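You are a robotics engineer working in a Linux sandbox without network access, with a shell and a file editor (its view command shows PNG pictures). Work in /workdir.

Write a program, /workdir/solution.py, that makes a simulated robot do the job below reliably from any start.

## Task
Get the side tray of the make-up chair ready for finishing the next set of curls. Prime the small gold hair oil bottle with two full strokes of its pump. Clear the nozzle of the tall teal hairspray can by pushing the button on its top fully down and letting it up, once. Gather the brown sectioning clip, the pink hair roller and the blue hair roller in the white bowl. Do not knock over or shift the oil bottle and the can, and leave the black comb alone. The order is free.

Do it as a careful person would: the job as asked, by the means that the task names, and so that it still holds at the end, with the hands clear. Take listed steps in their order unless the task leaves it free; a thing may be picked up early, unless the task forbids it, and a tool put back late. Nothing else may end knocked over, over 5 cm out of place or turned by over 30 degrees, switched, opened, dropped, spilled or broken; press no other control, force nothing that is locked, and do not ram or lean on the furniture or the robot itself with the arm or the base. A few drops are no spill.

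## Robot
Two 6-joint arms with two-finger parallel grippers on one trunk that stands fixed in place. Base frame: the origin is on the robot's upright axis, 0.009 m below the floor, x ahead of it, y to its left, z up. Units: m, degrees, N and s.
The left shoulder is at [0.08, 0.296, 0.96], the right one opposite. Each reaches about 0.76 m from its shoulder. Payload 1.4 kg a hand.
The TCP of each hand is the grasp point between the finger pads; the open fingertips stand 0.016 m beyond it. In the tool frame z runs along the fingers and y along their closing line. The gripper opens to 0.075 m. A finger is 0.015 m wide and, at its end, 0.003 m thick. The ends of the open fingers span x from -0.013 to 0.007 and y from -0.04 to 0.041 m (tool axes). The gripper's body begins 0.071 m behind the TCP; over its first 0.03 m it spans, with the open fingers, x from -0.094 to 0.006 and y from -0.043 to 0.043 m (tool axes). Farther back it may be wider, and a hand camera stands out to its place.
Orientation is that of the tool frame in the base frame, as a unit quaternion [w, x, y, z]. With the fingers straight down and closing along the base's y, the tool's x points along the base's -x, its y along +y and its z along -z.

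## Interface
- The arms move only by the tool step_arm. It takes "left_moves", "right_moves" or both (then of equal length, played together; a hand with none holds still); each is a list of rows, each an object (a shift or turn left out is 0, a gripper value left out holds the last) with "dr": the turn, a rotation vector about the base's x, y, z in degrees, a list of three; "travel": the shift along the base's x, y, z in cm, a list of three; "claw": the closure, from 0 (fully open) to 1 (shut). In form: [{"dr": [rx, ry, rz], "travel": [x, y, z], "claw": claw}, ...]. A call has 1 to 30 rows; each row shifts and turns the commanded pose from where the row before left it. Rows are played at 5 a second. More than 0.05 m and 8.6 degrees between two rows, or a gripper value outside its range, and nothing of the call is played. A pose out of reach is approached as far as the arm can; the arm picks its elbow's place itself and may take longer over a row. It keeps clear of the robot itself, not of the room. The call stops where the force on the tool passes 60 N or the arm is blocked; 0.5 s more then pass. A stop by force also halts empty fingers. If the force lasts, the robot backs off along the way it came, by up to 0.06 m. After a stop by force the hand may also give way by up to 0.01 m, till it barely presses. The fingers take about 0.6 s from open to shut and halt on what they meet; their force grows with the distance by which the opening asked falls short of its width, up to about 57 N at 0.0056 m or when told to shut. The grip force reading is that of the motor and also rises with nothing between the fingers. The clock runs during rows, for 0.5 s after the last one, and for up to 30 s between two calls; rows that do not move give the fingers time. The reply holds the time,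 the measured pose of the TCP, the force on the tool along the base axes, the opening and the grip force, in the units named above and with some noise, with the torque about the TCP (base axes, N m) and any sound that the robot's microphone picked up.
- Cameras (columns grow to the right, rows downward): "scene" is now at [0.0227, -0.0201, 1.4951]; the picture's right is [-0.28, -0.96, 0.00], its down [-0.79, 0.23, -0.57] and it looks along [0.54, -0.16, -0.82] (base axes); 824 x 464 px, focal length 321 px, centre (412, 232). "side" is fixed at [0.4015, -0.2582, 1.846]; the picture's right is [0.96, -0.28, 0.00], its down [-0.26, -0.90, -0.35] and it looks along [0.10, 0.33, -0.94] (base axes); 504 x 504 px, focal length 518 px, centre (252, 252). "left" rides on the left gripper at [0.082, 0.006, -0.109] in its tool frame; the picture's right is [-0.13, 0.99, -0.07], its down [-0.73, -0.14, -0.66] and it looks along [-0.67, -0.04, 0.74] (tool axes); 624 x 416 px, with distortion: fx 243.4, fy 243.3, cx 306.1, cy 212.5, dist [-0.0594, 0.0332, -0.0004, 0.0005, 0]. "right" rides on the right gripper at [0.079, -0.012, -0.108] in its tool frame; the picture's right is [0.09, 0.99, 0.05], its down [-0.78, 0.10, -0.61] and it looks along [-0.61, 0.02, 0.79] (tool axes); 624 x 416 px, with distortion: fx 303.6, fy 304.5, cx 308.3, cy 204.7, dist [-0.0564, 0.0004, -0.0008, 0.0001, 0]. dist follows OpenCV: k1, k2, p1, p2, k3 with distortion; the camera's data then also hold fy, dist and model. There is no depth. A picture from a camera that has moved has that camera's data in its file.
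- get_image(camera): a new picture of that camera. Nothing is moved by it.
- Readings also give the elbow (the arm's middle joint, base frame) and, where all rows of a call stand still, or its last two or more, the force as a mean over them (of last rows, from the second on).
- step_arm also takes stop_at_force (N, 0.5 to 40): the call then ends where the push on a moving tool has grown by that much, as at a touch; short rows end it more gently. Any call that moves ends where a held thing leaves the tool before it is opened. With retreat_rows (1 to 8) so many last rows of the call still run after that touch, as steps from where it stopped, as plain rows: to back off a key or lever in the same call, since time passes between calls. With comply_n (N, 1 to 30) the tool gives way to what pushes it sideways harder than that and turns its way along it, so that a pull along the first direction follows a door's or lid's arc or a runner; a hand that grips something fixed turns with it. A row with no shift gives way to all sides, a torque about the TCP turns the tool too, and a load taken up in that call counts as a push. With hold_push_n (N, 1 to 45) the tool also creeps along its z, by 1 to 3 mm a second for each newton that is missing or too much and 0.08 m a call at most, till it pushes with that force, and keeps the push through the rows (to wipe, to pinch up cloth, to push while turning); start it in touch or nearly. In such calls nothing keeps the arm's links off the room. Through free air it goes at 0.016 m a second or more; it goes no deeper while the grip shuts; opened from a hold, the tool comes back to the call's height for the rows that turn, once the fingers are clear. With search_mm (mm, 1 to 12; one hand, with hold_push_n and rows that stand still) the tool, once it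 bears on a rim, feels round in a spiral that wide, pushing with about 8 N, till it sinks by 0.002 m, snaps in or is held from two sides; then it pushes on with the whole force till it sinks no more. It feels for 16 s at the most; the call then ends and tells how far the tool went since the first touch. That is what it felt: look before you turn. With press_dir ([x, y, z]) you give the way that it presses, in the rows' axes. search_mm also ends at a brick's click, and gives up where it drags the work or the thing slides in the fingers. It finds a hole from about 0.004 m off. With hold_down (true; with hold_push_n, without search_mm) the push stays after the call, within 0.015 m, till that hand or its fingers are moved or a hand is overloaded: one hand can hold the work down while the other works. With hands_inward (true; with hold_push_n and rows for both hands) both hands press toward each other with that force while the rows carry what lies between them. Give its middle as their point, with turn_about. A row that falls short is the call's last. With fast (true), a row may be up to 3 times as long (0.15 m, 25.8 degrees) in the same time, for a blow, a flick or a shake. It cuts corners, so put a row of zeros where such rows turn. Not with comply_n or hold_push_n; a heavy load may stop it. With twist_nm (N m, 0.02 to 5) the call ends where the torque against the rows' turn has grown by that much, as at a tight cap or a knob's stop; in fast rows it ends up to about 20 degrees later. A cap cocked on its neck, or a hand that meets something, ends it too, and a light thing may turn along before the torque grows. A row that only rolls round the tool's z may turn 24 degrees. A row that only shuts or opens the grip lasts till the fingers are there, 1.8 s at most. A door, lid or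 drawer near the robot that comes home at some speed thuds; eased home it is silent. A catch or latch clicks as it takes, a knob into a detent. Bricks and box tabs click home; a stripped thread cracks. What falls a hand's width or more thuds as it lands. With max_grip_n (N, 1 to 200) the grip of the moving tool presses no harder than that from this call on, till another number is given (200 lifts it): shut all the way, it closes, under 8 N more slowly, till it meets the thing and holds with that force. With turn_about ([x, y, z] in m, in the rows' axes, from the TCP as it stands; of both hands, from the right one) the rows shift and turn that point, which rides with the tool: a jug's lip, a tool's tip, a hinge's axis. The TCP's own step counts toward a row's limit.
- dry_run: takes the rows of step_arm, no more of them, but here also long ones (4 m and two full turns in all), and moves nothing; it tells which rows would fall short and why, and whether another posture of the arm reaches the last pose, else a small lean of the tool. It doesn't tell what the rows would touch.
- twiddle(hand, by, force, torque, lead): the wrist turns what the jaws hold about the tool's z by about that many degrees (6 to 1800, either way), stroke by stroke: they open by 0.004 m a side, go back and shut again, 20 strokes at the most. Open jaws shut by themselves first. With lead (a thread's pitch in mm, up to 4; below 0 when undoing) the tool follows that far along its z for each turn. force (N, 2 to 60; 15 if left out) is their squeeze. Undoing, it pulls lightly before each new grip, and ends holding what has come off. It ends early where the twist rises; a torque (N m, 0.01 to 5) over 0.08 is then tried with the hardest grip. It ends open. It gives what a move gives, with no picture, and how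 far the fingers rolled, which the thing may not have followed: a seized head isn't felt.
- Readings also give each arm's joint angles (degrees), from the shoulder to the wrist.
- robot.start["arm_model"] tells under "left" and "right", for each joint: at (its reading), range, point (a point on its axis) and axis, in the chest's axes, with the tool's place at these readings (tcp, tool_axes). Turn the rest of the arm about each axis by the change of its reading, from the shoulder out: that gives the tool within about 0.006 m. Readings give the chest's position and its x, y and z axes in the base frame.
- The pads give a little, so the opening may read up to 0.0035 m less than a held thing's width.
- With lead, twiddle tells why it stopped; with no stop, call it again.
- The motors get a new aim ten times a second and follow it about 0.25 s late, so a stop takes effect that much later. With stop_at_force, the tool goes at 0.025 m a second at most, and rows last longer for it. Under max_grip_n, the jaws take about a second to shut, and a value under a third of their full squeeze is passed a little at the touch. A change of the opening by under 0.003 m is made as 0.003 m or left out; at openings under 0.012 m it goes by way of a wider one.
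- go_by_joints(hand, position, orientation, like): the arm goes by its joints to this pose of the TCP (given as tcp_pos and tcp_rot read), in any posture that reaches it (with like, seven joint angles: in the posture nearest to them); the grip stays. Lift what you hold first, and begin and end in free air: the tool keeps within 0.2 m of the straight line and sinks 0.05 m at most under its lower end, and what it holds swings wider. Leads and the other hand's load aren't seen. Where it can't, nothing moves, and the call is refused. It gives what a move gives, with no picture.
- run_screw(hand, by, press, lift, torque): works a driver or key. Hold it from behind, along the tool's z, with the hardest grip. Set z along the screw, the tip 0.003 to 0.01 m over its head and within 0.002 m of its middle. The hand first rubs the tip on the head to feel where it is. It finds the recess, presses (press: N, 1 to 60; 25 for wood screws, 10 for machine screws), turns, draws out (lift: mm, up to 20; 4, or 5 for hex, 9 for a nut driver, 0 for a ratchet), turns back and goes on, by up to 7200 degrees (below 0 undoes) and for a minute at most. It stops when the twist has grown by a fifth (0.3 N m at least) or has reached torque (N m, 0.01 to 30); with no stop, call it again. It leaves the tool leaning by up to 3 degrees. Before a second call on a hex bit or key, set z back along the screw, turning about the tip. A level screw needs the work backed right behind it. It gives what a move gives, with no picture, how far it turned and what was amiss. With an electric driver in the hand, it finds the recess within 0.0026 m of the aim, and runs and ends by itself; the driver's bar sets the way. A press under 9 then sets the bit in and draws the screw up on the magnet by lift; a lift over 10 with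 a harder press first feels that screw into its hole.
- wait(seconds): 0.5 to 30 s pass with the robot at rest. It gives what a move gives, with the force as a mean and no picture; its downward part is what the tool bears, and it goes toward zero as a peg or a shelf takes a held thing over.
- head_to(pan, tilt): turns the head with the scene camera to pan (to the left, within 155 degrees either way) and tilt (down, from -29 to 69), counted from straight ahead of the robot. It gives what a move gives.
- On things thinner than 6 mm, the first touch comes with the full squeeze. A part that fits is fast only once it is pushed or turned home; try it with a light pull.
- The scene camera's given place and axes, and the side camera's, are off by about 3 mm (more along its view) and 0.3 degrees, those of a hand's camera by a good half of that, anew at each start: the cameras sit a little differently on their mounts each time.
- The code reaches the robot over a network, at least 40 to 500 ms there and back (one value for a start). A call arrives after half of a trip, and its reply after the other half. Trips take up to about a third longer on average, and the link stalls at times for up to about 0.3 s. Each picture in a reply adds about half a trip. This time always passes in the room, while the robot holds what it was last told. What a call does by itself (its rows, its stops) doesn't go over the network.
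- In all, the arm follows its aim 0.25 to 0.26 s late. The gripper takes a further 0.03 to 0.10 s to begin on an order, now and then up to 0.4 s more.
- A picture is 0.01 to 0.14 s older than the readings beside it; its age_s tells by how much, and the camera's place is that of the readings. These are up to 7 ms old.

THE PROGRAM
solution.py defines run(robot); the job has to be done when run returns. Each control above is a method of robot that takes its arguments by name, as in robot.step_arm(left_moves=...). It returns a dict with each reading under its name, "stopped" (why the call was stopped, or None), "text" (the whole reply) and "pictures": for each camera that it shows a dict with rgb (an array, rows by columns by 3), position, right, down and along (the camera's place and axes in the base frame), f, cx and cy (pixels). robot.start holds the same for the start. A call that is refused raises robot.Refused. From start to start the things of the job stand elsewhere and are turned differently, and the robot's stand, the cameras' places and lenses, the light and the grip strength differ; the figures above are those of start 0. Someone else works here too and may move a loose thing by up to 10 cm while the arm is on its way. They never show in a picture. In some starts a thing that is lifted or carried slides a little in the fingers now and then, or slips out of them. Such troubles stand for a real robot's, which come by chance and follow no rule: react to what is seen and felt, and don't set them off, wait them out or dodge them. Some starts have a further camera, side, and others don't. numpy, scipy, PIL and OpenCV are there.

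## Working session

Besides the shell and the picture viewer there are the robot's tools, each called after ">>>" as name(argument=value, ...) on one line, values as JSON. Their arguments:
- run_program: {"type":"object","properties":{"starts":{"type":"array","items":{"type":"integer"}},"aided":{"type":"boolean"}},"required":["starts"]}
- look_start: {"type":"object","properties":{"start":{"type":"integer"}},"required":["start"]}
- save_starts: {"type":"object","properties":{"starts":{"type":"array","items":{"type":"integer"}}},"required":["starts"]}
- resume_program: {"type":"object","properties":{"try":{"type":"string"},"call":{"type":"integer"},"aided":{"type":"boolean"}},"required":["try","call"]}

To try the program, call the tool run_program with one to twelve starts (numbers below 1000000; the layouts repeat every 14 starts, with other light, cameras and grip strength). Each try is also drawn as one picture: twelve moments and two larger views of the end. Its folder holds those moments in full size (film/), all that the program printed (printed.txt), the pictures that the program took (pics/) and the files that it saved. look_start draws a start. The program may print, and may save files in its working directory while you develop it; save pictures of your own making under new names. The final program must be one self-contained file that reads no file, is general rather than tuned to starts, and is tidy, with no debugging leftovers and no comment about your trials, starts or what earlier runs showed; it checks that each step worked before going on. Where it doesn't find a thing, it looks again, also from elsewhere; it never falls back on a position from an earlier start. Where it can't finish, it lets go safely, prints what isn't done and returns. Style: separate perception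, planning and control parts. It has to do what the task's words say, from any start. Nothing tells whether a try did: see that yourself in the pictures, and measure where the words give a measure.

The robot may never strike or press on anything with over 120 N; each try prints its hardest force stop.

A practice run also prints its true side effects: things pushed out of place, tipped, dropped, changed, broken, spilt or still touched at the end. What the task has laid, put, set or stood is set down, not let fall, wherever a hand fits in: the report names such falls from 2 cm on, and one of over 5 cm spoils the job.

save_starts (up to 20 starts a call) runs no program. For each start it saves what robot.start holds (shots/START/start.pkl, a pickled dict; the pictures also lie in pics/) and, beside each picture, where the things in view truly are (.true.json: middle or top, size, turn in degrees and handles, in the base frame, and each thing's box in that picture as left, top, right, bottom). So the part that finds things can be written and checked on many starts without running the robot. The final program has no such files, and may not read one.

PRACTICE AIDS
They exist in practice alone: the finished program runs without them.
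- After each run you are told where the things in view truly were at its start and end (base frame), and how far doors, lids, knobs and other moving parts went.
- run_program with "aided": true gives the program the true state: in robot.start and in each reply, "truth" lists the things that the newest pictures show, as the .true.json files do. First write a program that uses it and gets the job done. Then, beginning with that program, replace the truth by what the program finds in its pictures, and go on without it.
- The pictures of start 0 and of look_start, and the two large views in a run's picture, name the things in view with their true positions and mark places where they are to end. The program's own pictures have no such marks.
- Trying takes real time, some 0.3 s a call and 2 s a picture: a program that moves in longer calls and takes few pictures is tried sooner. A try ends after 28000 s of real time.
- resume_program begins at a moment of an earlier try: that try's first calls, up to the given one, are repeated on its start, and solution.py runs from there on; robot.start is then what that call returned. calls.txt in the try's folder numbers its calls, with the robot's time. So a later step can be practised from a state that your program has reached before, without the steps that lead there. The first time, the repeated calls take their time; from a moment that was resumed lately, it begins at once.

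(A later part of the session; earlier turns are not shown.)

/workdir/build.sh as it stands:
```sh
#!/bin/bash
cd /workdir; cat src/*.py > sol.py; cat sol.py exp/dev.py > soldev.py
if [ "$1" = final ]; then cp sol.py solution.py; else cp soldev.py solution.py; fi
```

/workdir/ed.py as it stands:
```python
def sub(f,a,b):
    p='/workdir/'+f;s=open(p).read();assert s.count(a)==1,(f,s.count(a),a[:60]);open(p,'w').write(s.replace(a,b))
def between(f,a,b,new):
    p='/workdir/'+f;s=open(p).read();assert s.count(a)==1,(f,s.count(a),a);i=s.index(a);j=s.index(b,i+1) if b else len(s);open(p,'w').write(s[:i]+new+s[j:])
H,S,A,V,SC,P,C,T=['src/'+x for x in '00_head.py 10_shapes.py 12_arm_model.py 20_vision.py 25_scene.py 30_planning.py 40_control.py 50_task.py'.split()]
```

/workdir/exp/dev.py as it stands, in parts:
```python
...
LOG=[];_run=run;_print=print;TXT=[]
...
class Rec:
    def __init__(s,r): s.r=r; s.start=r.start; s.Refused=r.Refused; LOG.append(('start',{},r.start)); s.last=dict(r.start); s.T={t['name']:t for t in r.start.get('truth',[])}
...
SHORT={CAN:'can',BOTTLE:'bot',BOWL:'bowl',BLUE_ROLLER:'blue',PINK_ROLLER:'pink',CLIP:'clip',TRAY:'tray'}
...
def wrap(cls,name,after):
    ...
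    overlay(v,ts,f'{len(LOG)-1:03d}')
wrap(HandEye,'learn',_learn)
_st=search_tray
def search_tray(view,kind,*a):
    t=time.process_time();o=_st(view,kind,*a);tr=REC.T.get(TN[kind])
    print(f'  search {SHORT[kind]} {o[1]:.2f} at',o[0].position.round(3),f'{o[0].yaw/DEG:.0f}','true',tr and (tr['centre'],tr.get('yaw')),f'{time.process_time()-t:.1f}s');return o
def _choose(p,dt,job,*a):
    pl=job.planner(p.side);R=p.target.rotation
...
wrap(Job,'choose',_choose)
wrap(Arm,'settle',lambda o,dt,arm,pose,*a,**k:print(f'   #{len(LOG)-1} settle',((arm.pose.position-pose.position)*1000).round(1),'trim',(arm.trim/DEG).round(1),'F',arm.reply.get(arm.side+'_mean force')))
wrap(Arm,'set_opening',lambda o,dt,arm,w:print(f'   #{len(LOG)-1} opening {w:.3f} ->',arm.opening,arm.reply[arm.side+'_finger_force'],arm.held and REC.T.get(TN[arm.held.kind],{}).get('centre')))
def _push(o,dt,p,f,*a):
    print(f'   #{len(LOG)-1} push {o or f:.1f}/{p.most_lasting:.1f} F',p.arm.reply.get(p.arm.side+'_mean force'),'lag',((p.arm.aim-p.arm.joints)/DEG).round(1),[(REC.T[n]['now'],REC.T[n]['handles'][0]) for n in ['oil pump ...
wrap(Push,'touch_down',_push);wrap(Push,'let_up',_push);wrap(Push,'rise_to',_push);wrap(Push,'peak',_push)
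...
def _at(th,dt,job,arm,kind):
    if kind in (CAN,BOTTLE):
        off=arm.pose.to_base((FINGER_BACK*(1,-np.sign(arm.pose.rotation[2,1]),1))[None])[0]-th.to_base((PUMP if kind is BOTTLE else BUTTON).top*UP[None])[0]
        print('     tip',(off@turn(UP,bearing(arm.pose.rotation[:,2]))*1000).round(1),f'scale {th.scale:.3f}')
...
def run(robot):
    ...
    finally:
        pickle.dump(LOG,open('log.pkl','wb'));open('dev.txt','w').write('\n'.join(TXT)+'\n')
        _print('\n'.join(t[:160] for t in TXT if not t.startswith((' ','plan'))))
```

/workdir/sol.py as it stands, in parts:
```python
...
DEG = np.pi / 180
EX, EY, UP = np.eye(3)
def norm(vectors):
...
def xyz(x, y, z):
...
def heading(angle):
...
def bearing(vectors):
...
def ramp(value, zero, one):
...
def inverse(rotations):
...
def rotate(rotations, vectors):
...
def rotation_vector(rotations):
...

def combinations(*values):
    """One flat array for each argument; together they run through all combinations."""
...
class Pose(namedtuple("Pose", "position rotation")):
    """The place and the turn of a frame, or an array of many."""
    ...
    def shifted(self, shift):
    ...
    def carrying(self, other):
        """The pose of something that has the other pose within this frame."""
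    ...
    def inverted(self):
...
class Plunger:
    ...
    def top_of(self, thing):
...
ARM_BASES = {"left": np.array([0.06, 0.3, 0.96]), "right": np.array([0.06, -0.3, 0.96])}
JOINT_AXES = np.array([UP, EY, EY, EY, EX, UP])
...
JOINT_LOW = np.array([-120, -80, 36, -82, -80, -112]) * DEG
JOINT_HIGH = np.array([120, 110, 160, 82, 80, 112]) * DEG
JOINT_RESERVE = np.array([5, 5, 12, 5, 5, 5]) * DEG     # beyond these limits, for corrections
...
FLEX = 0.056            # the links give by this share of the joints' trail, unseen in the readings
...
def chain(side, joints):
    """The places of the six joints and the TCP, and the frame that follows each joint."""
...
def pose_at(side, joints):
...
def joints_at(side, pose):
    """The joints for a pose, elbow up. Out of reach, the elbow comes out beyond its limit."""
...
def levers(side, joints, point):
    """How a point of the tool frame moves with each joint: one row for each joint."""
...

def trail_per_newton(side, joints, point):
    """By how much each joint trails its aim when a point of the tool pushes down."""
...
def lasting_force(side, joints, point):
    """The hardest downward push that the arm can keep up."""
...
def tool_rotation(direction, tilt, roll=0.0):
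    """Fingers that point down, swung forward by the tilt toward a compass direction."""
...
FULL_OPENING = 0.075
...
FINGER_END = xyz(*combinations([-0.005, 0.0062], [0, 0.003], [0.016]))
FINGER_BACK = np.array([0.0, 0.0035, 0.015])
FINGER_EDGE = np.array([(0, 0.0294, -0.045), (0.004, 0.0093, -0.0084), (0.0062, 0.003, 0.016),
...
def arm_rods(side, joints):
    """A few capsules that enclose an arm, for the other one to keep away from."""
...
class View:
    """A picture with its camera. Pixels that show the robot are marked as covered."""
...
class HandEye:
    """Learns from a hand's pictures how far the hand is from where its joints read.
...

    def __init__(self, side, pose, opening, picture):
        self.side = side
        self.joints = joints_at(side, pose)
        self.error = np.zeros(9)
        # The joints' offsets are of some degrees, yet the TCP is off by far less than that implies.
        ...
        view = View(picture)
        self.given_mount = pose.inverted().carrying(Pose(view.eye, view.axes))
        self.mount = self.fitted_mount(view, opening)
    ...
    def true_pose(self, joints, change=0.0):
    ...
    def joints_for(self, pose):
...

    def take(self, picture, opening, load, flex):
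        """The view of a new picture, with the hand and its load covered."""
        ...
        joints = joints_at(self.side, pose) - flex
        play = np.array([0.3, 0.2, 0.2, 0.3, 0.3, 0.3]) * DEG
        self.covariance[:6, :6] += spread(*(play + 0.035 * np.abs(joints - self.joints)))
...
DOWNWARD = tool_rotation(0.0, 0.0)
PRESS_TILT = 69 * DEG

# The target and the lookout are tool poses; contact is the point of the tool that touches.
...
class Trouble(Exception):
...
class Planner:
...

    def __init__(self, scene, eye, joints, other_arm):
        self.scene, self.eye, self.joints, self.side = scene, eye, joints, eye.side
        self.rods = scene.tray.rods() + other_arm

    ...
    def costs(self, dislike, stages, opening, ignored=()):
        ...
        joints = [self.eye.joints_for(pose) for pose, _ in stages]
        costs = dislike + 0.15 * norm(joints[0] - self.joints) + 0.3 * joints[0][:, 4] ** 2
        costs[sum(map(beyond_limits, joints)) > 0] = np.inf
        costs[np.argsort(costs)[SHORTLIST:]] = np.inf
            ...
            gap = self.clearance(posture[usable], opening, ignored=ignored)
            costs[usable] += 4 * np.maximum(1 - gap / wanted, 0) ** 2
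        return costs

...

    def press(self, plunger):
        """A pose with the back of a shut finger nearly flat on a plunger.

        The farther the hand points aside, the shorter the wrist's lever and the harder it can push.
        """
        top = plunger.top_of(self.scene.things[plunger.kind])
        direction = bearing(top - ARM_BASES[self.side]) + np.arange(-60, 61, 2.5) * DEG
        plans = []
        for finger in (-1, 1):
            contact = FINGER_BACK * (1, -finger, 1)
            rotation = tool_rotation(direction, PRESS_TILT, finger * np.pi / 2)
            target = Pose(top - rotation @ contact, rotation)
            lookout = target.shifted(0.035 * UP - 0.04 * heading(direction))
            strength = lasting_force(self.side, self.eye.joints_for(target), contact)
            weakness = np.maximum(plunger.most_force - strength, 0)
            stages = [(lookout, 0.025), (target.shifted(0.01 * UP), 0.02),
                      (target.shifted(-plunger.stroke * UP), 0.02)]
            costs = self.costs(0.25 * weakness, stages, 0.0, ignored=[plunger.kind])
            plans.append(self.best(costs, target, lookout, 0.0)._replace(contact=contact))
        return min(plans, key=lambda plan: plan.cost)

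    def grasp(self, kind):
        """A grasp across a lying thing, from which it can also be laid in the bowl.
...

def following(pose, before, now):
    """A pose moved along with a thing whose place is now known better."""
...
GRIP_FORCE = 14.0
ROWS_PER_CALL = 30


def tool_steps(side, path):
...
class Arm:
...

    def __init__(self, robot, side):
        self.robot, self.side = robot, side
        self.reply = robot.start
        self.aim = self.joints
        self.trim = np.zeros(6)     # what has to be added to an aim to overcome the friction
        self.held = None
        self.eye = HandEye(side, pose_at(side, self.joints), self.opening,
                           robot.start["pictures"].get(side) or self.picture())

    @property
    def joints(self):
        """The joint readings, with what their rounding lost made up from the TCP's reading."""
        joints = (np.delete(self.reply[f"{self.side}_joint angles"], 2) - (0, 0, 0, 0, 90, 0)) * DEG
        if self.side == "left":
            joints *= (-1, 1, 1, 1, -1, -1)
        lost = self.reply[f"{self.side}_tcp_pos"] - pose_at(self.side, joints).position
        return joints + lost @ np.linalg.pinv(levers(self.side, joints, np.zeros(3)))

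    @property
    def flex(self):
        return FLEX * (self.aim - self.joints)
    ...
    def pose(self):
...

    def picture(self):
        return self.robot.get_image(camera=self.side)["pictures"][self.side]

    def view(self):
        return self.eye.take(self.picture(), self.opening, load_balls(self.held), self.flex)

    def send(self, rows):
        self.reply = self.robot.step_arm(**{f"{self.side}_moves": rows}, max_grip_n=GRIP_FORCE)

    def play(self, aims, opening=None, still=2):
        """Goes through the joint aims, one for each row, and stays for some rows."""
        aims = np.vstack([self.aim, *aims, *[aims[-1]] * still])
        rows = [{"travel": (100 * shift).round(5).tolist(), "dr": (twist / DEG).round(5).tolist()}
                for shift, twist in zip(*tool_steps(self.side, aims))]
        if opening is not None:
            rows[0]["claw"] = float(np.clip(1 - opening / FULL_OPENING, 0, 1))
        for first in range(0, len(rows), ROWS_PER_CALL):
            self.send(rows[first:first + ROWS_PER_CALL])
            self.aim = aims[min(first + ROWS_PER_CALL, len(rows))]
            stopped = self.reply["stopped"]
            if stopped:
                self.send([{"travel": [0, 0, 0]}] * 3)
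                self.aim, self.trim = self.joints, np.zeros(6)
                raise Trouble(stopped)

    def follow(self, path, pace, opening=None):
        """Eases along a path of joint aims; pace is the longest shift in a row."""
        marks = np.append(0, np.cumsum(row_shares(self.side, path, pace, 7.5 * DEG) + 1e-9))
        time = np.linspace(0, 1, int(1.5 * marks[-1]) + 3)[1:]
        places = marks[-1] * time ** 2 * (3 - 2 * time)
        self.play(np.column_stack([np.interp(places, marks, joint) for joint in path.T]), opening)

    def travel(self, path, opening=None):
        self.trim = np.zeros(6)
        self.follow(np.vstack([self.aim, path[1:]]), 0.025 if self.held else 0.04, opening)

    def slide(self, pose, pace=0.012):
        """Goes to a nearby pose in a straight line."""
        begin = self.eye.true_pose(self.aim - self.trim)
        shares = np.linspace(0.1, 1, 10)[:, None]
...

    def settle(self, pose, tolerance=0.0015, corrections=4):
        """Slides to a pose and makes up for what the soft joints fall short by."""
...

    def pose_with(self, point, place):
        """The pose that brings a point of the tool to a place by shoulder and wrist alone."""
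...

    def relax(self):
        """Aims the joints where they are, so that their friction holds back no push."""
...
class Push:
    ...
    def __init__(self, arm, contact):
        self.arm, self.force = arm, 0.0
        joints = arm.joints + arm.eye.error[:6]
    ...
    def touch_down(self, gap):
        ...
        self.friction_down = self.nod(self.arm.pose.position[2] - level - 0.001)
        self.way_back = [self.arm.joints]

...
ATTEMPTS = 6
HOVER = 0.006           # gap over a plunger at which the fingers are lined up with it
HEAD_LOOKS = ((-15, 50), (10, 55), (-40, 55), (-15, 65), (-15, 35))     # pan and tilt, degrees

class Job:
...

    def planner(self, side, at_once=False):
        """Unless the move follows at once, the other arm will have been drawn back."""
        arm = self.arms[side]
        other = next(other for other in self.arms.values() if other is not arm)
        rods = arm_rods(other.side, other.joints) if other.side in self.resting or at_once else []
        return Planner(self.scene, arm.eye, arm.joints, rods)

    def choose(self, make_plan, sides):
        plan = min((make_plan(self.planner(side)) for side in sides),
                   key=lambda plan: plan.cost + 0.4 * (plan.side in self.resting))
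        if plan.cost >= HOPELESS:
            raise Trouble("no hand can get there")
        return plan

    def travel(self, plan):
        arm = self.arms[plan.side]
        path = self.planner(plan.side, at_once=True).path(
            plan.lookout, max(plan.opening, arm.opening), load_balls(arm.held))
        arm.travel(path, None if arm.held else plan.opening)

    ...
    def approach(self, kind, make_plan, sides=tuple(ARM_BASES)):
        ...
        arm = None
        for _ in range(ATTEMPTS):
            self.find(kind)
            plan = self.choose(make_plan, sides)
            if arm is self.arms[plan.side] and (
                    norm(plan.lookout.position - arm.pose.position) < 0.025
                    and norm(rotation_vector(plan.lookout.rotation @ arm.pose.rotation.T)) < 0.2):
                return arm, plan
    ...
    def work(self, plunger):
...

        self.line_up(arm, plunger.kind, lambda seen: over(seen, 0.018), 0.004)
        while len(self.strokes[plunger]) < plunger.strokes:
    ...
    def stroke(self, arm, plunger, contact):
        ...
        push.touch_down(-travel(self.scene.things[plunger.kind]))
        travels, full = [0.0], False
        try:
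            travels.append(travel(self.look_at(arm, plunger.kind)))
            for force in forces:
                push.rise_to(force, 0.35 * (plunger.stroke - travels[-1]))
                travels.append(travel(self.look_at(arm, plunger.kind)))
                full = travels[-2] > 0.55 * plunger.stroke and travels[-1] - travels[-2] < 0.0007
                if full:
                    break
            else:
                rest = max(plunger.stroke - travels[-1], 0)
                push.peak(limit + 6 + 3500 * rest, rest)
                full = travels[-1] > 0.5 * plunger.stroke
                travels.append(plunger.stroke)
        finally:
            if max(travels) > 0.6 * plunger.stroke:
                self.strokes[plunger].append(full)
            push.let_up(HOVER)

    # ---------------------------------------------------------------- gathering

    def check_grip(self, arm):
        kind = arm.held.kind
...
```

```bash
cd /workdir && export OMP_NUM_THREADS=1 && cat > e.py <<'E'
from ed import *
sub(A,'FINGER_BACK = np.array([0.0, 0.0035, 0.015])','FINGER_TIP = np.array([0.0005, 0.0035, 0.0175])')
sub(A,'''def trail_per_newton(''','''def joints_near(side, joints, pose):
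    """The joints, changed a little to give a pose that is close to theirs."""
    now = pose_at(side, joints)
    axes = rotate(chain(side, joints)[1], JOINT_AXES)
    slopes = np.hstack([levers(side, joints, np.zeros(3)), 0.1 * axes])
    lack = np.append(pose.position - now.position, 0.1 * turn_between(now, pose))
    return joints + np.linalg.solve(slopes @ slopes.T + 0.03 ** 2 * np.eye(6), slopes @ lack)


def trail_per_newton(''')
sub(H,'''def combinations(''','''def turn_between(pose, other):
    return rotation_vector(other.rotation @ inverse(pose.rotation))


def combinations(''')
between(P,'    def press(self','    def grasp(self','''    def press(self, plunger):
        """A pose with the edge of a shut finger's end on a plunger, in which the arm is strong.

        The wrist is its weak part, so the hand points down or aside as far as the reach allows.
        """
        top = plunger.top_of(self.scene.things[plunger.kind])
        ahead = bearing(top - ARM_BASES[self.side])
        veer, tilt, finger = combinations(np.arange(-60, 61, 2.5) * DEG,
                                          np.arange(15, 70, 3) * DEG, [-1, 1])
        rotation = tool_rotation(ahead + veer, tilt, finger * np.pi / 2)
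        contact = FINGER_TIP * xyz(1, -finger, 1)
        target = Pose(top - rotate(rotation, contact), rotation)
        lookout = target.shifted(0.035 * UP - 0.02 * (heading(ahead) + heading(ahead + veer)))
        strength = lasting_force(self.side, self.eye.joints_for(target), contact[:, None])
        dislike = 15 * np.maximum(np.log(plunger.most_force / strength), 0) + 0.5 * np.cos(tilt)
        stages = [(lookout, 0.025), (target.shifted(0.012 * UP), 0.02),
                  (target.shifted(-plunger.stroke * UP), 0.02)]
        costs = self.costs(dislike, stages, 0.0, ignored=[plunger.kind])
        return self.best(costs, target, lookout, 0.0)._replace(contact=contact[costs.argmin()])

''')
sub(P,'PRESS_TILT = 69 * DEG\n','')
sub(P,'''    def __init__(self, scene, eye, joints, other_arm):
        self.scene, self.eye, self.joints, self.side = scene, eye, joints, eye.side
''','''    def __init__(self, scene, eye, joints, other_arm, reluctance=0.15):
        self.scene, self.eye, self.joints, self.side = scene, eye, joints, eye.side
        self.reluctance = reluctance        # the cost of moving the joints by a radian
''')
sub(P,'''        costs = dislike + 0.15 * norm(joints[0] - self.joints) + 0.3 * joints[0][:, 4] ** 2
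''','''        costs = dislike + self.reluctance * norm(joints[0] - self.joints)
        costs += 0.3 * joints[0][:, 4] ** 2
''')
sub(P,'''            costs[usable] += 4 * np.maximum(1 - gap / wanted, 0) ** 2
''','''            costs[usable] += 4 * np.maximum(1 - gap / wanted, 0) ** 2 + 20 * ramp(gap, 0.002, -0.01)
''')
between(SC,'    def take(self','        play = np','''    def read_pose(self, view):
        """The hand's pose as the joints read it when a picture was taken."""
        return Pose(view.eye, view.axes).carrying(self.given_mount.inverted())

    def take(self, view, joints, opening, load):
        """A new view placed where the camera is thought to be, with hand and load covered."""
''')
between(C,'    def __init__(self, robot, side)','    @property\n    def flex','''    def __init__(self, robot, side):
        self.robot, self.side = robot, side
        self.read(robot.start)
        self.aim = self.joints
        self.trim = np.zeros(6)     # what has to be added to an aim to overcome the friction
        self.held = None
        self.eye = HandEye(side, self.joints, self.opening,
                           robot.start["pictures"].get(side) or self.picture())

    def read(self, reply):
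        """Takes a reply's readings. What the joints' rounding lost is made up from the TCP's."""
        side = self.side
        joints = (np.delete(reply[f"{side}_joint angles"], 2) - (0, 0, 0, 0, 90, 0)) * DEG
        if side == "left":
            joints *= (-1, 1, 1, 1, -1, -1)
        rotation = Rotation.from_quat(np.roll(reply[f"{side}_tcp_rot"], -1)).as_matrix()
        self.joints = joints_near(side, joints, Pose(np.array(reply[f"{side}_tcp_pos"]), rotation))
        self.opening = reply[f"{side}_grip_width"]

''')
between(C,'    @property\n    def opening','    def follow','''    def picture(self):
        return self.robot.get_image(camera=self.side)["pictures"][self.side]

    def view(self):
        view = View(self.picture())
        self.joints = joints_near(self.side, self.joints, self.eye.read_pose(view))
        return self.eye.take(view, self.joints - self.flex, self.opening, load_balls(self.held))

    def send(self, aims, opening=None):
        """One call that goes through these joint aims; gives why it was stopped, if it was."""
        rows = [{"travel": (100 * shift).round(5).tolist(), "dr": (twist / DEG).round(5).tolist()}
                for shift, twist in zip(*tool_steps(self.side, np.vstack([self.aim, aims])))]
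        if opening is not None:
            rows[0]["claw"] = float(np.clip(1 - opening / FULL_OPENING, 0, 1))
        reply = self.robot.step_arm(**{f"{self.side}_moves": rows}, max_grip_n=GRIP_FORCE)
        self.read(reply)
        self.aim = self.joints if reply["stopped"] else aims[-1]
        return reply["stopped"]

    def play(self, aims, opening=None, still=2):
        """Goes through the joint aims, one for each row, and stays for some rows."""
        aims = np.vstack([*aims, *[aims[-1]] * still])
        for first in range(0, len(aims), ROWS_PER_CALL):
            stopped = self.send(aims[first:first + ROWS_PER_CALL], opening)
            if stopped:
                self.regain()
                raise Trouble(stopped)

    def regain(self):
        """A stop leaves the aim unknown: rises into free air and sways both ways to find it."""
        self.trim = np.zeros(6)
        self.send(self.line_to(self.pose.shifted(0.05 * UP)))
        centre, readings = self.aim, []
        for sway in (SWAY, -SWAY):
            self.send(centre + np.outer([0.5, 1, 1, 0.5, 0, 0, 0], sway))
            readings.append(self.joints)
        self.aim = np.mean(readings, 0)

''')
between(C,'    def slide(self','    def settle','''    def line_to(self, pose):
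        """The joint aims along a straight line to a nearby pose."""
        begin = self.eye.true_pose(self.aim - self.trim)
        shares = np.linspace(0.1, 1, 10)[:, None]
        path = self.eye.joints_for(Pose(
            begin.position + shares * (pose.position - begin.position),
            Rotation.from_rotvec(shares * turn_between(begin, pose)).as_matrix() @ begin.rotation))
        return np.clip(path + self.trim, JOINT_LOW - JOINT_RESERVE, JOINT_HIGH + JOINT_RESERVE)

    def slide(self, pose, pace=0.012):
        self.follow(np.vstack([self.aim, self.line_to(pose)]), pace)

''')
between(C,'    def pose_with','    def relax','')
sub(C,'ROWS_PER_CALL = 30\n','ROWS_PER_CALL = 30\nSWAY = np.array([0.5, 1.5, -2.4, 1.5, 1, 1]) * DEG      # beyond the friction, yet the TCP stays\n')
between(C,'        self.arm, self.force = arm, 0.0','    def nod','''        self.arm = arm
        joints = arm.joints + arm.eye.error[:6]
        self.per_newton = (1 + FLEX) * trail_per_newton(arm.side, joints, contact)
        self.per_metre = self.SHOULDER / -levers(arm.side, joints, contact)[1, 2]
        self.most_lasting = lasting_force(arm.side, joints, contact)
        self.friction_down = self.friction_up = np.zeros(6)
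        self.way = []       # the aims since the touch, without what the friction takes

''')
between(C,'        self.way_back = [self.arm.joints]',None,'''        self.way = [self.arm.joints]

    def aim_for(self, force, depth):
        return self.way[0] + force * self.per_newton + depth * self.per_metre

    def rise_to(self, force, depth):
        """Pushes harder, expecting the fingers to end about so far below the touch."""
        self.way.append(self.aim_for(force, depth))
        self.arm.follow(np.linspace(self.arm.aim, self.way[-1] + self.friction_down, 4), self.PACE)

    def peak(self, force, depth):
        """Pushes harder for a moment, by as much as two rows can, and eases off again."""
        begin, end = self.arm.aim, self.way[-1] + self.friction_up
        rise = self.aim_for(force, depth) - self.way[-1]
        for share in np.arange(1, 0, -0.02):
            top = begin + share * rise
            aims = np.array([begin, (begin + top) / 2, top, (top + end) / 2, end])
            if row_shares(self.arm.side, aims, 0.049, 8.5 * DEG).max() < 1:
                break
        self.arm.play(aims[1:])
        return share

    def let_up(self, gap):
        """Goes back through the states of the push, and lifts off."""
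        arm = self.arm
        if norm(arm.aim - arm.joints) > 3 * DEG:
            arm.follow(np.vstack([arm.aim, self.way[::-1] + self.friction_up]), self.PACE)
        below = (arm.joints - self.way[0])[1] / self.per_metre[1]
        self.nod(-max(below + gap, 0.002))
        arm.trim = arm.aim - arm.joints


''')
sub(SC,'''    def __init__(self, side, pose, opening, picture):
        self.side = side
        self.joints = joints_at(side, pose)
''','''    def __init__(self, side, joints, opening, picture):
        self.side, self.joints = side, joints
''')
sub(SC,'pose.inverted().carrying(Pose(view.eye, view.axes))','pose_at(side, joints).inverted().carrying(Pose(view.eye, view.axes))')
sub(T,'HOVER = 0.006  ','HOVER = 0.009  ')
sub(T,'over(seen, 0.018)','over(seen, 0.022)')
between(T,'        travels, full = [0.0], False','    # ---------------------------------------------------------------- gathering','''        travels, full = [0.0], False
        try:
            travels = [travel(self.look_at(arm, plunger.kind))]
            for force in forces:
                expected = travels[-1] + 0.35 * (plunger.stroke - travels[-1])
                push.rise_to(force, expected - travels[0])
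                travels.append(travel(self.look_at(arm, plunger.kind)))
                full = (len(travels) > 2 and travels[-2] > 0.55 * plunger.stroke
                        and travels[-1] - travels[-2] < forces[0] / HARD_STOP)
                if full:
                    break
            else:
                rest = max(plunger.stroke - travels[-1], 0)
                push.peak(min(limit + 6 + 3500 * rest, plunger.most_force), plunger.stroke - travels[0])
                full = travels[-1] > 0.5 * plunger.stroke
                travels.append(plunger.stroke)
        finally:
            if max(travels) > 0.6 * plunger.stroke:
                self.strokes[plunger].append(full)
            push.let_up(HOVER)

''')
sub(T,'HEAD_LOOKS =','HARD_STOP = 7000        # N per m from which on a plunger counts as lying on its stop\nHEAD_LOOKS =')
between(T,'    def planner(self','    def travel(self','''    def planner(self, side, at_once=False):
        """Unless the move follows at once, the other arm will have been drawn back."""
        arm = self.arms[side]
        other = next(other for other in self.arms.values() if other is not arm)
        rods = arm_rods(other.side, other.joints) if other.side in self.resting or at_once else []
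        return Planner(self.scene, arm.eye, arm.joints, rods)

    def choose(self, make_plan, sides, tries=0):
        """The best plan. With each try that was made, it keeps closer to where the arms are."""
        planners = [self.planner(side) for side in sides]
        for planner in planners:
            planner.reluctance += 0.6 * tries
        plan = min(map(make_plan, planners),
                   key=lambda plan: plan.cost + 0.4 * (plan.side in self.resting))
        if plan.cost >= HOPELESS:
            raise Trouble("no hand can get there")
        return plan

''')
sub(T,'''        for _ in range(ATTEMPTS):
            self.find(kind)
            plan = self.choose(make_plan, sides)
''','''        for tries in range(ATTEMPTS):
            self.find(kind)
            plan = self.choose(make_plan, sides, tries if arm else 0)
''')
sub(T,'norm(rotation_vector(plan.lookout.rotation @ arm.pose.rotation.T))','norm(turn_between(arm.pose, plan.lookout))')
D='exp/dev.py'
s=open(D).read()
s=s.replace("arm.reply.get(arm.side+'_mean force')","REC.last.get(arm.side+'_mean force')").replace("arm.reply[arm.side+'_finger_force']","REC.last[arm.side+'_finger_force']").replace("p.REC","REC").replace("p.arm.reply.get(","REC.last.get(").replace('FINGER_BACK','FINGER_TIP').replace('{o or f:.1f}','{f:.1f}{"*%.2f"%o if o else ""}')
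s=s.replace("wrap(HandEye,'learn',_learn)","""wrap(HandEye,'learn',_learn)
STATES=[];_l2=HandEye.learn
def _dump(eye,scene): return dict(eye={k:(tuple(v) if isinstance(v,Pose) else copy.copy(v)) for k,v in vars(eye).items()},things={SHORT[t.kind]:(t.position,t.yaw,t.scale,scene.doubts[t.kind]) for t in [*scene.things.values(),scene.tray]},missing=[SHORT[k] for k in scene.missing])
def _l3(eye,view,scene):
    b=_dump(eye,scene);o=_l2(eye,view,scene);STATES.append((len(LOG)-1,np.packbits(view.covered),b,_dump(eye,scene)));return o
HandEye.learn=_l3""").replace("pickle.dump(LOG,","pickle.dump(STATES,open('states.pkl','wb'));pickle.dump(LOG,")
open(D,'w').write(s)
E
python e.py && ./build.sh && python t14.py 2>&1 | sed -E 's/.*(pump.*)\| blue.*/\1/' 
```

```text
pump r c10.5 t69 s3 r61 g38/34 0+0s | tton r c1.9 t69 s11 r77 g45/42 0+0s 
pump r c7.9 t69 s-15 r42 g37/38 0+0s | tton r c0.5 t69 s-5 r76 g45/34 0+0s 
pump r c13.1 t69 s33 r-70 g25/45 0+0s | tton r c5.6 t69 s29 r-88 g45/31 0+0s 
pump r c2.0 t15 s8 r59 g23/26 0+0s | tton r c0.5 t39 s7 r69 g45/39 0+0s 
pump r c0.7 t24 s-21 r27 g32/40 0+1s | tton r c0.5 t36 s-16 r46 g45/37 0+0s 
pump r c3.7 t18 s20 r64 g29/37 0+0s | tton r c0.5 t39 s23 r71 g45/40 0+0s 
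pump r c0.7 t21 s-14 r25 g30/32 0+1s | tton r c0.5 t36 s-10 r46 g45/37 0+0s 
pump r c0.6 t18 s16 r41 g26/35 0+1s | tton r c0.5 t36 s19 r60 g45/39 0+0s 
pump r c2.3 t15 s-13 r64 g29/45 0+1s | tton r c0.5 t33 s-8 r73 g45/36 0+0s 
pump r c0.6 t18 s7 r42 g21/36 0+1s | tton r c0.5 t63 s5 r80 g45/39 0+1s 
pump r c4.4 t21 s1 r62 g32/45 0+0s | tton r c0.5 t39 s6 r71 g45/37 0+0s 
pump r c7.5 t69 s-4 r46 g37/34 0+1s | tton r c0.4 t69 s5 r76 g45/37 0+0s 
pump r c11.0 t69 s50 r-63 g27/44 0+0s | tton l c0.7 t39 s-9 r-81 g24/26 0+0s 
pump r c0.6 t21 s4 r39 g30/44 0+1s | tton r c0.5 t63 s8 r79 g45/27 0+0s 
```

>>> run_program(starts=[2,7,1,5], aided=true)

```text
start 2: the program ran to its end; ended at 194 s after 105 calls; force stops 0; side effects: hair oil pump was pressed out of turn; picture: runs/021_start2/film.png
truly, at the start (base frame, m): oil pump middle [0.707, -0.054, 0.899], slid to -0.0 (shut 0.0, open 0.007); teal hairspray button middle [0.73, 0.006, 1.006], slid to -0.0 (shut 0.0, open 0.003); sectioning clip middle [0.568, 0.211, 0.776], turned 137.0 degrees; tint bowl middle [0.608, 0.069, 0.8], turned 96.0 degrees; small hair roller middle [0.504, 0.117, 0.783], turned 96.0 degrees; medium hair roller middle [0.45, 0.177, 0.787], turned 96.0 degrees; brown clip jaw middle [0.575, 0.22, 0.776], turned to -0.0 degrees (shut 0.0, open 32.0); tail comb middle [0.664, 0.179, 0.771], turned 136.0 degrees; hair oil bottle middle [0.706, -0.056, 0.828], turned 126.0 degrees; firm hold hairspray can middle [0.73, 0.006, 0.883], turned 68.0 degrees
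truly, at the end (base frame, m): oil pump middle [0.707, -0.054, 0.899], slid to -0.0 (shut 0.0, open 0.007); teal hairspray button middle [0.73, 0.006, 1.006], slid to -0.0 (shut 0.0, open 0.003); sectioning clip middle [0.568, 0.211, 0.776], turned 137.0 degrees; tint bowl middle [0.608, 0.069, 0.8], turned 96.0 degrees; small hair roller middle [0.504, 0.117, 0.783], turned 96.0 degrees; medium hair roller middle [0.45, 0.177, 0.787], turned 96.0 degrees; brown clip jaw middle [0.575, 0.22, 0.776], turned to -0.0 degrees (shut 0.0, open 32.0)
truly, parts that move: oil pump slides from 0 (shut) to 7 (open) mm: -0 at the start, -0 to 2.2 on the way, -0 at the end; teal hairspray button slides from 0 (shut) to 3 (open) mm: -0 at the start, -0 to 3 on the way, -0 at the end; brown clip jaw turns from 0 (shut) to 32 (open) degrees: -0 at the start, -0 to -0 on the way, -0 at the end
Not done: the blue hair roller is not in the bowl; the pink hair roller is not in the bowl; the brown sectioning clip is not in the bowl

start 7: the program ran to its end; ended at 169 s after 108 calls; force stops 0; side effects: none; picture: runs/021_start7/film.png
truly, at the start (base frame, m): oil pump middle [0.515, -0.094, 0.897], slid to -0.0 (shut 0.0, open 0.007); teal hairspray button middle [0.539, -0.035, 1.004], slid to -0.0 (shut 0.0, open 0.003); sectioning clip middle [0.364, 0.156, 0.773], turned -93.0 degrees; tint bowl middle [0.419, 0.032, 0.797], turned 94.0 degrees; small hair roller middle [0.317, 0.083, 0.78], turned 94.0 degrees; medium hair roller middle [0.265, 0.145, 0.784], turned 94.0 degrees; brown clip jaw middle [0.353, 0.156, 0.773], turned to -0.0 degrees (shut 0.0, open 32.0); hair oil bottle middle [0.513, -0.095, 0.826], turned 124.0 degrees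; tail comb middle [0.478, 0.14, 0.769], turned 134.0 degrees; firm hold hairspray can middle [0.539, -0.035, 0.88], turned 66.0 degrees; make-up chair middle [0.671, 0.255, 0.615], turned 48.0 degrees
truly, at the end (base frame, m): oil pump middle [0.515, -0.093, 0.897], slid to -0.0 (shut 0.0, open 0.007); teal hairspray button middle [0.539, -0.035, 1.004], slid to -0.0 (shut 0.0, open 0.003); sectioning clip middle [0.364, 0.156, 0.773], turned -93.0 degrees; tint bowl middle [0.419, 0.032, 0.797], turned 94.0 degrees; small hair roller middle [0.317, 0.083, 0.78], turned 94.0 degrees; medium hair roller middle [0.265, 0.145, 0.784], turned 94.0 degrees; brown clip jaw middle [0.353, 0.156, 0.773], turned to -0.0 degrees (shut 0.0, open 32.0); tail comb middle [0.478, 0.14, 0.769], turned 134.0 degrees; firm hold hairspray can middle [0.539, -0.035, 0.88], turned 66.0 degrees
truly, parts that move: oil pump slides from 0 (shut) to 7 (open) mm: -0 at the start, -0 to 7 on the way, -0 at the end; teal hairspray button slides from 0 (shut) to 3 (open) mm: -0 at the start, -0 to 3 on the way, -0 at the end; brown clip jaw turns from 0 (shut) to 32 (open) degrees: -0 at the start, -0 to -0 on the way, -0 at the end
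Not done: the blue hair roller is not in the bowl; the pink hair roller is not in the bowl; the brown sectioning clip is not in the bowl

start 1: the program ran to its end; ended at 182 s after 108 calls; force stops 0; side effects: none; picture: runs/021_start1/film.png
truly, at the start (base frame, m): oil pump middle [0.659, -0.279, 0.907], slid to -0.0 (shut 0.0, open 0.007); teal hairspray button middle [0.68, -0.218, 1.014], slid to -0.0 (shut 0.0, open 0.003); sectioning clip middle [0.491, -0.01, 0.783], turned 142.0 degrees; tint bowl middle [0.556, -0.159, 0.807], turned 97.0 degrees; small hair roller middle [0.452, -0.113, 0.79], turned 97.0 degrees; medium hair roller middle [0.396, -0.054, 0.794], turned 97.0 degrees; hair oil bottle middle [0.657, -0.281, 0.836], turned 127.0 degrees; firm hold hairspray can middle [0.68, -0.218, 0.89], turned 69.0 degrees; brown clip jaw middle [0.497, 0.0, 0.783], turned to -0.0 degrees (shut 0.0, open 32.0); tail comb middle [0.61, -0.047, 0.779], turned 137.0 degrees
truly, at the end (base frame, m): oil pump middle [0.658, -0.279, 0.907], slid to -0.0 (shut 0.0, open 0.007); teal hairspray button middle [0.68, -0.218, 1.014], slid to -0.0 (shut 0.0, open 0.003); sectioning clip middle [0.491, -0.01, 0.783], turned 142.0 degrees; tint bowl middle [0.556, -0.159, 0.807], turned 97.0 degrees; small hair roller middle [0.452, -0.113, 0.79], turned 97.0 degrees; medium hair roller middle [0.396, -0.054, 0.794], turned 97.0 degrees
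truly, parts that move: oil pump slides from 0 (shut) to 7 (open) mm: -0 at the start, -0 to 4.6 on the way, -0 at the end; teal hairspray button slides from 0 (shut) to 3 (open) mm: -0 at the start, -0 to 3 on the way, -0 at the end; brown clip jaw turns from 0 (shut) to 32 (open) degrees: -0 at the start, -0 to -0 on the way, -0 at the end
Not done: the blue hair roller is not in the bowl; the pink hair roller is not in the bowl; the brown sectioning clip is not in the bowl

start 5: the program ran to its end; ended at 148 s after 79 calls; force stops 0; side effects: none; picture: runs/021_start5/film.png
truly, at the start (base frame, m): oil pump middle [0.539, -0.058, 0.895], slid to -0.0 (shut 0.0, open 0.007); teal hairspray button middle [0.561, 0.002, 1.002], slid to -0.0 (shut 0.0, open 0.003); sectioning clip middle [0.372, 0.185, 0.771], turned -30.0 degrees; tint bowl middle [0.439, 0.065, 0.795], turned 95.0 degrees; small hair roller middle [0.337, 0.114, 0.778], turned 95.0 degrees; medium hair roller middle [0.283, 0.174, 0.782], turned 95.0 degrees; brown clip jaw middle [0.368, 0.175, 0.771], turned to -0.0 degrees (shut 0.0, open 32.0); tail comb middle [0.496, 0.175, 0.767], turned 135.0 degrees; hair oil bottle middle [0.537, -0.06, 0.824], turned 125.0 degrees; firm hold hairspray can middle [0.561, 0.002, 0.878], turned 67.0 degrees
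truly, at the end (base frame, m): oil pump middle [0.538, -0.058, 0.895], slid to -0.0 (shut 0.0, open 0.007); teal hairspray button middle [0.561, 0.002, 1.002], slid to -0.0 (shut 0.0, open 0.003); sectioning clip middle [0.372, 0.185, 0.771], turned -30.0 degrees; tint bowl middle [0.439, 0.065, 0.795], turned 95.0 degrees; small hair roller middle [0.337, 0.114, 0.778], turned 95.0 degrees; medium hair roller middle [0.283, 0.174, 0.782], turned 95.0 degrees; brown clip jaw middle [0.368, 0.175, 0.771], turned to -0.0 degrees (shut 0.0, open 32.0); tail comb middle [0.496, 0.175, 0.767], turned 135.0 degrees; firm hold hairspray can middle [0.561, 0.002, 0.878], turned 67.0 degrees
truly, parts that move: oil pump slides from 0 (shut) to 7 (open) mm: -0 at the start, -0 to 7 on the way, -0 at the end; teal hairspray button slides from 0 (shut) to 3 (open) mm: -0 at the start, -0 to 3 on the way, -0 at the end; brown clip jaw turns from 0 (shut) to 32 (open) degrees: -0 at the start, -0 to -0 on the way, -0 at the end
Not done: the blue hair roller is not in the bowl; the pink hair roller is not in the bowl; the brown sectioning clip is not in the bowl
```

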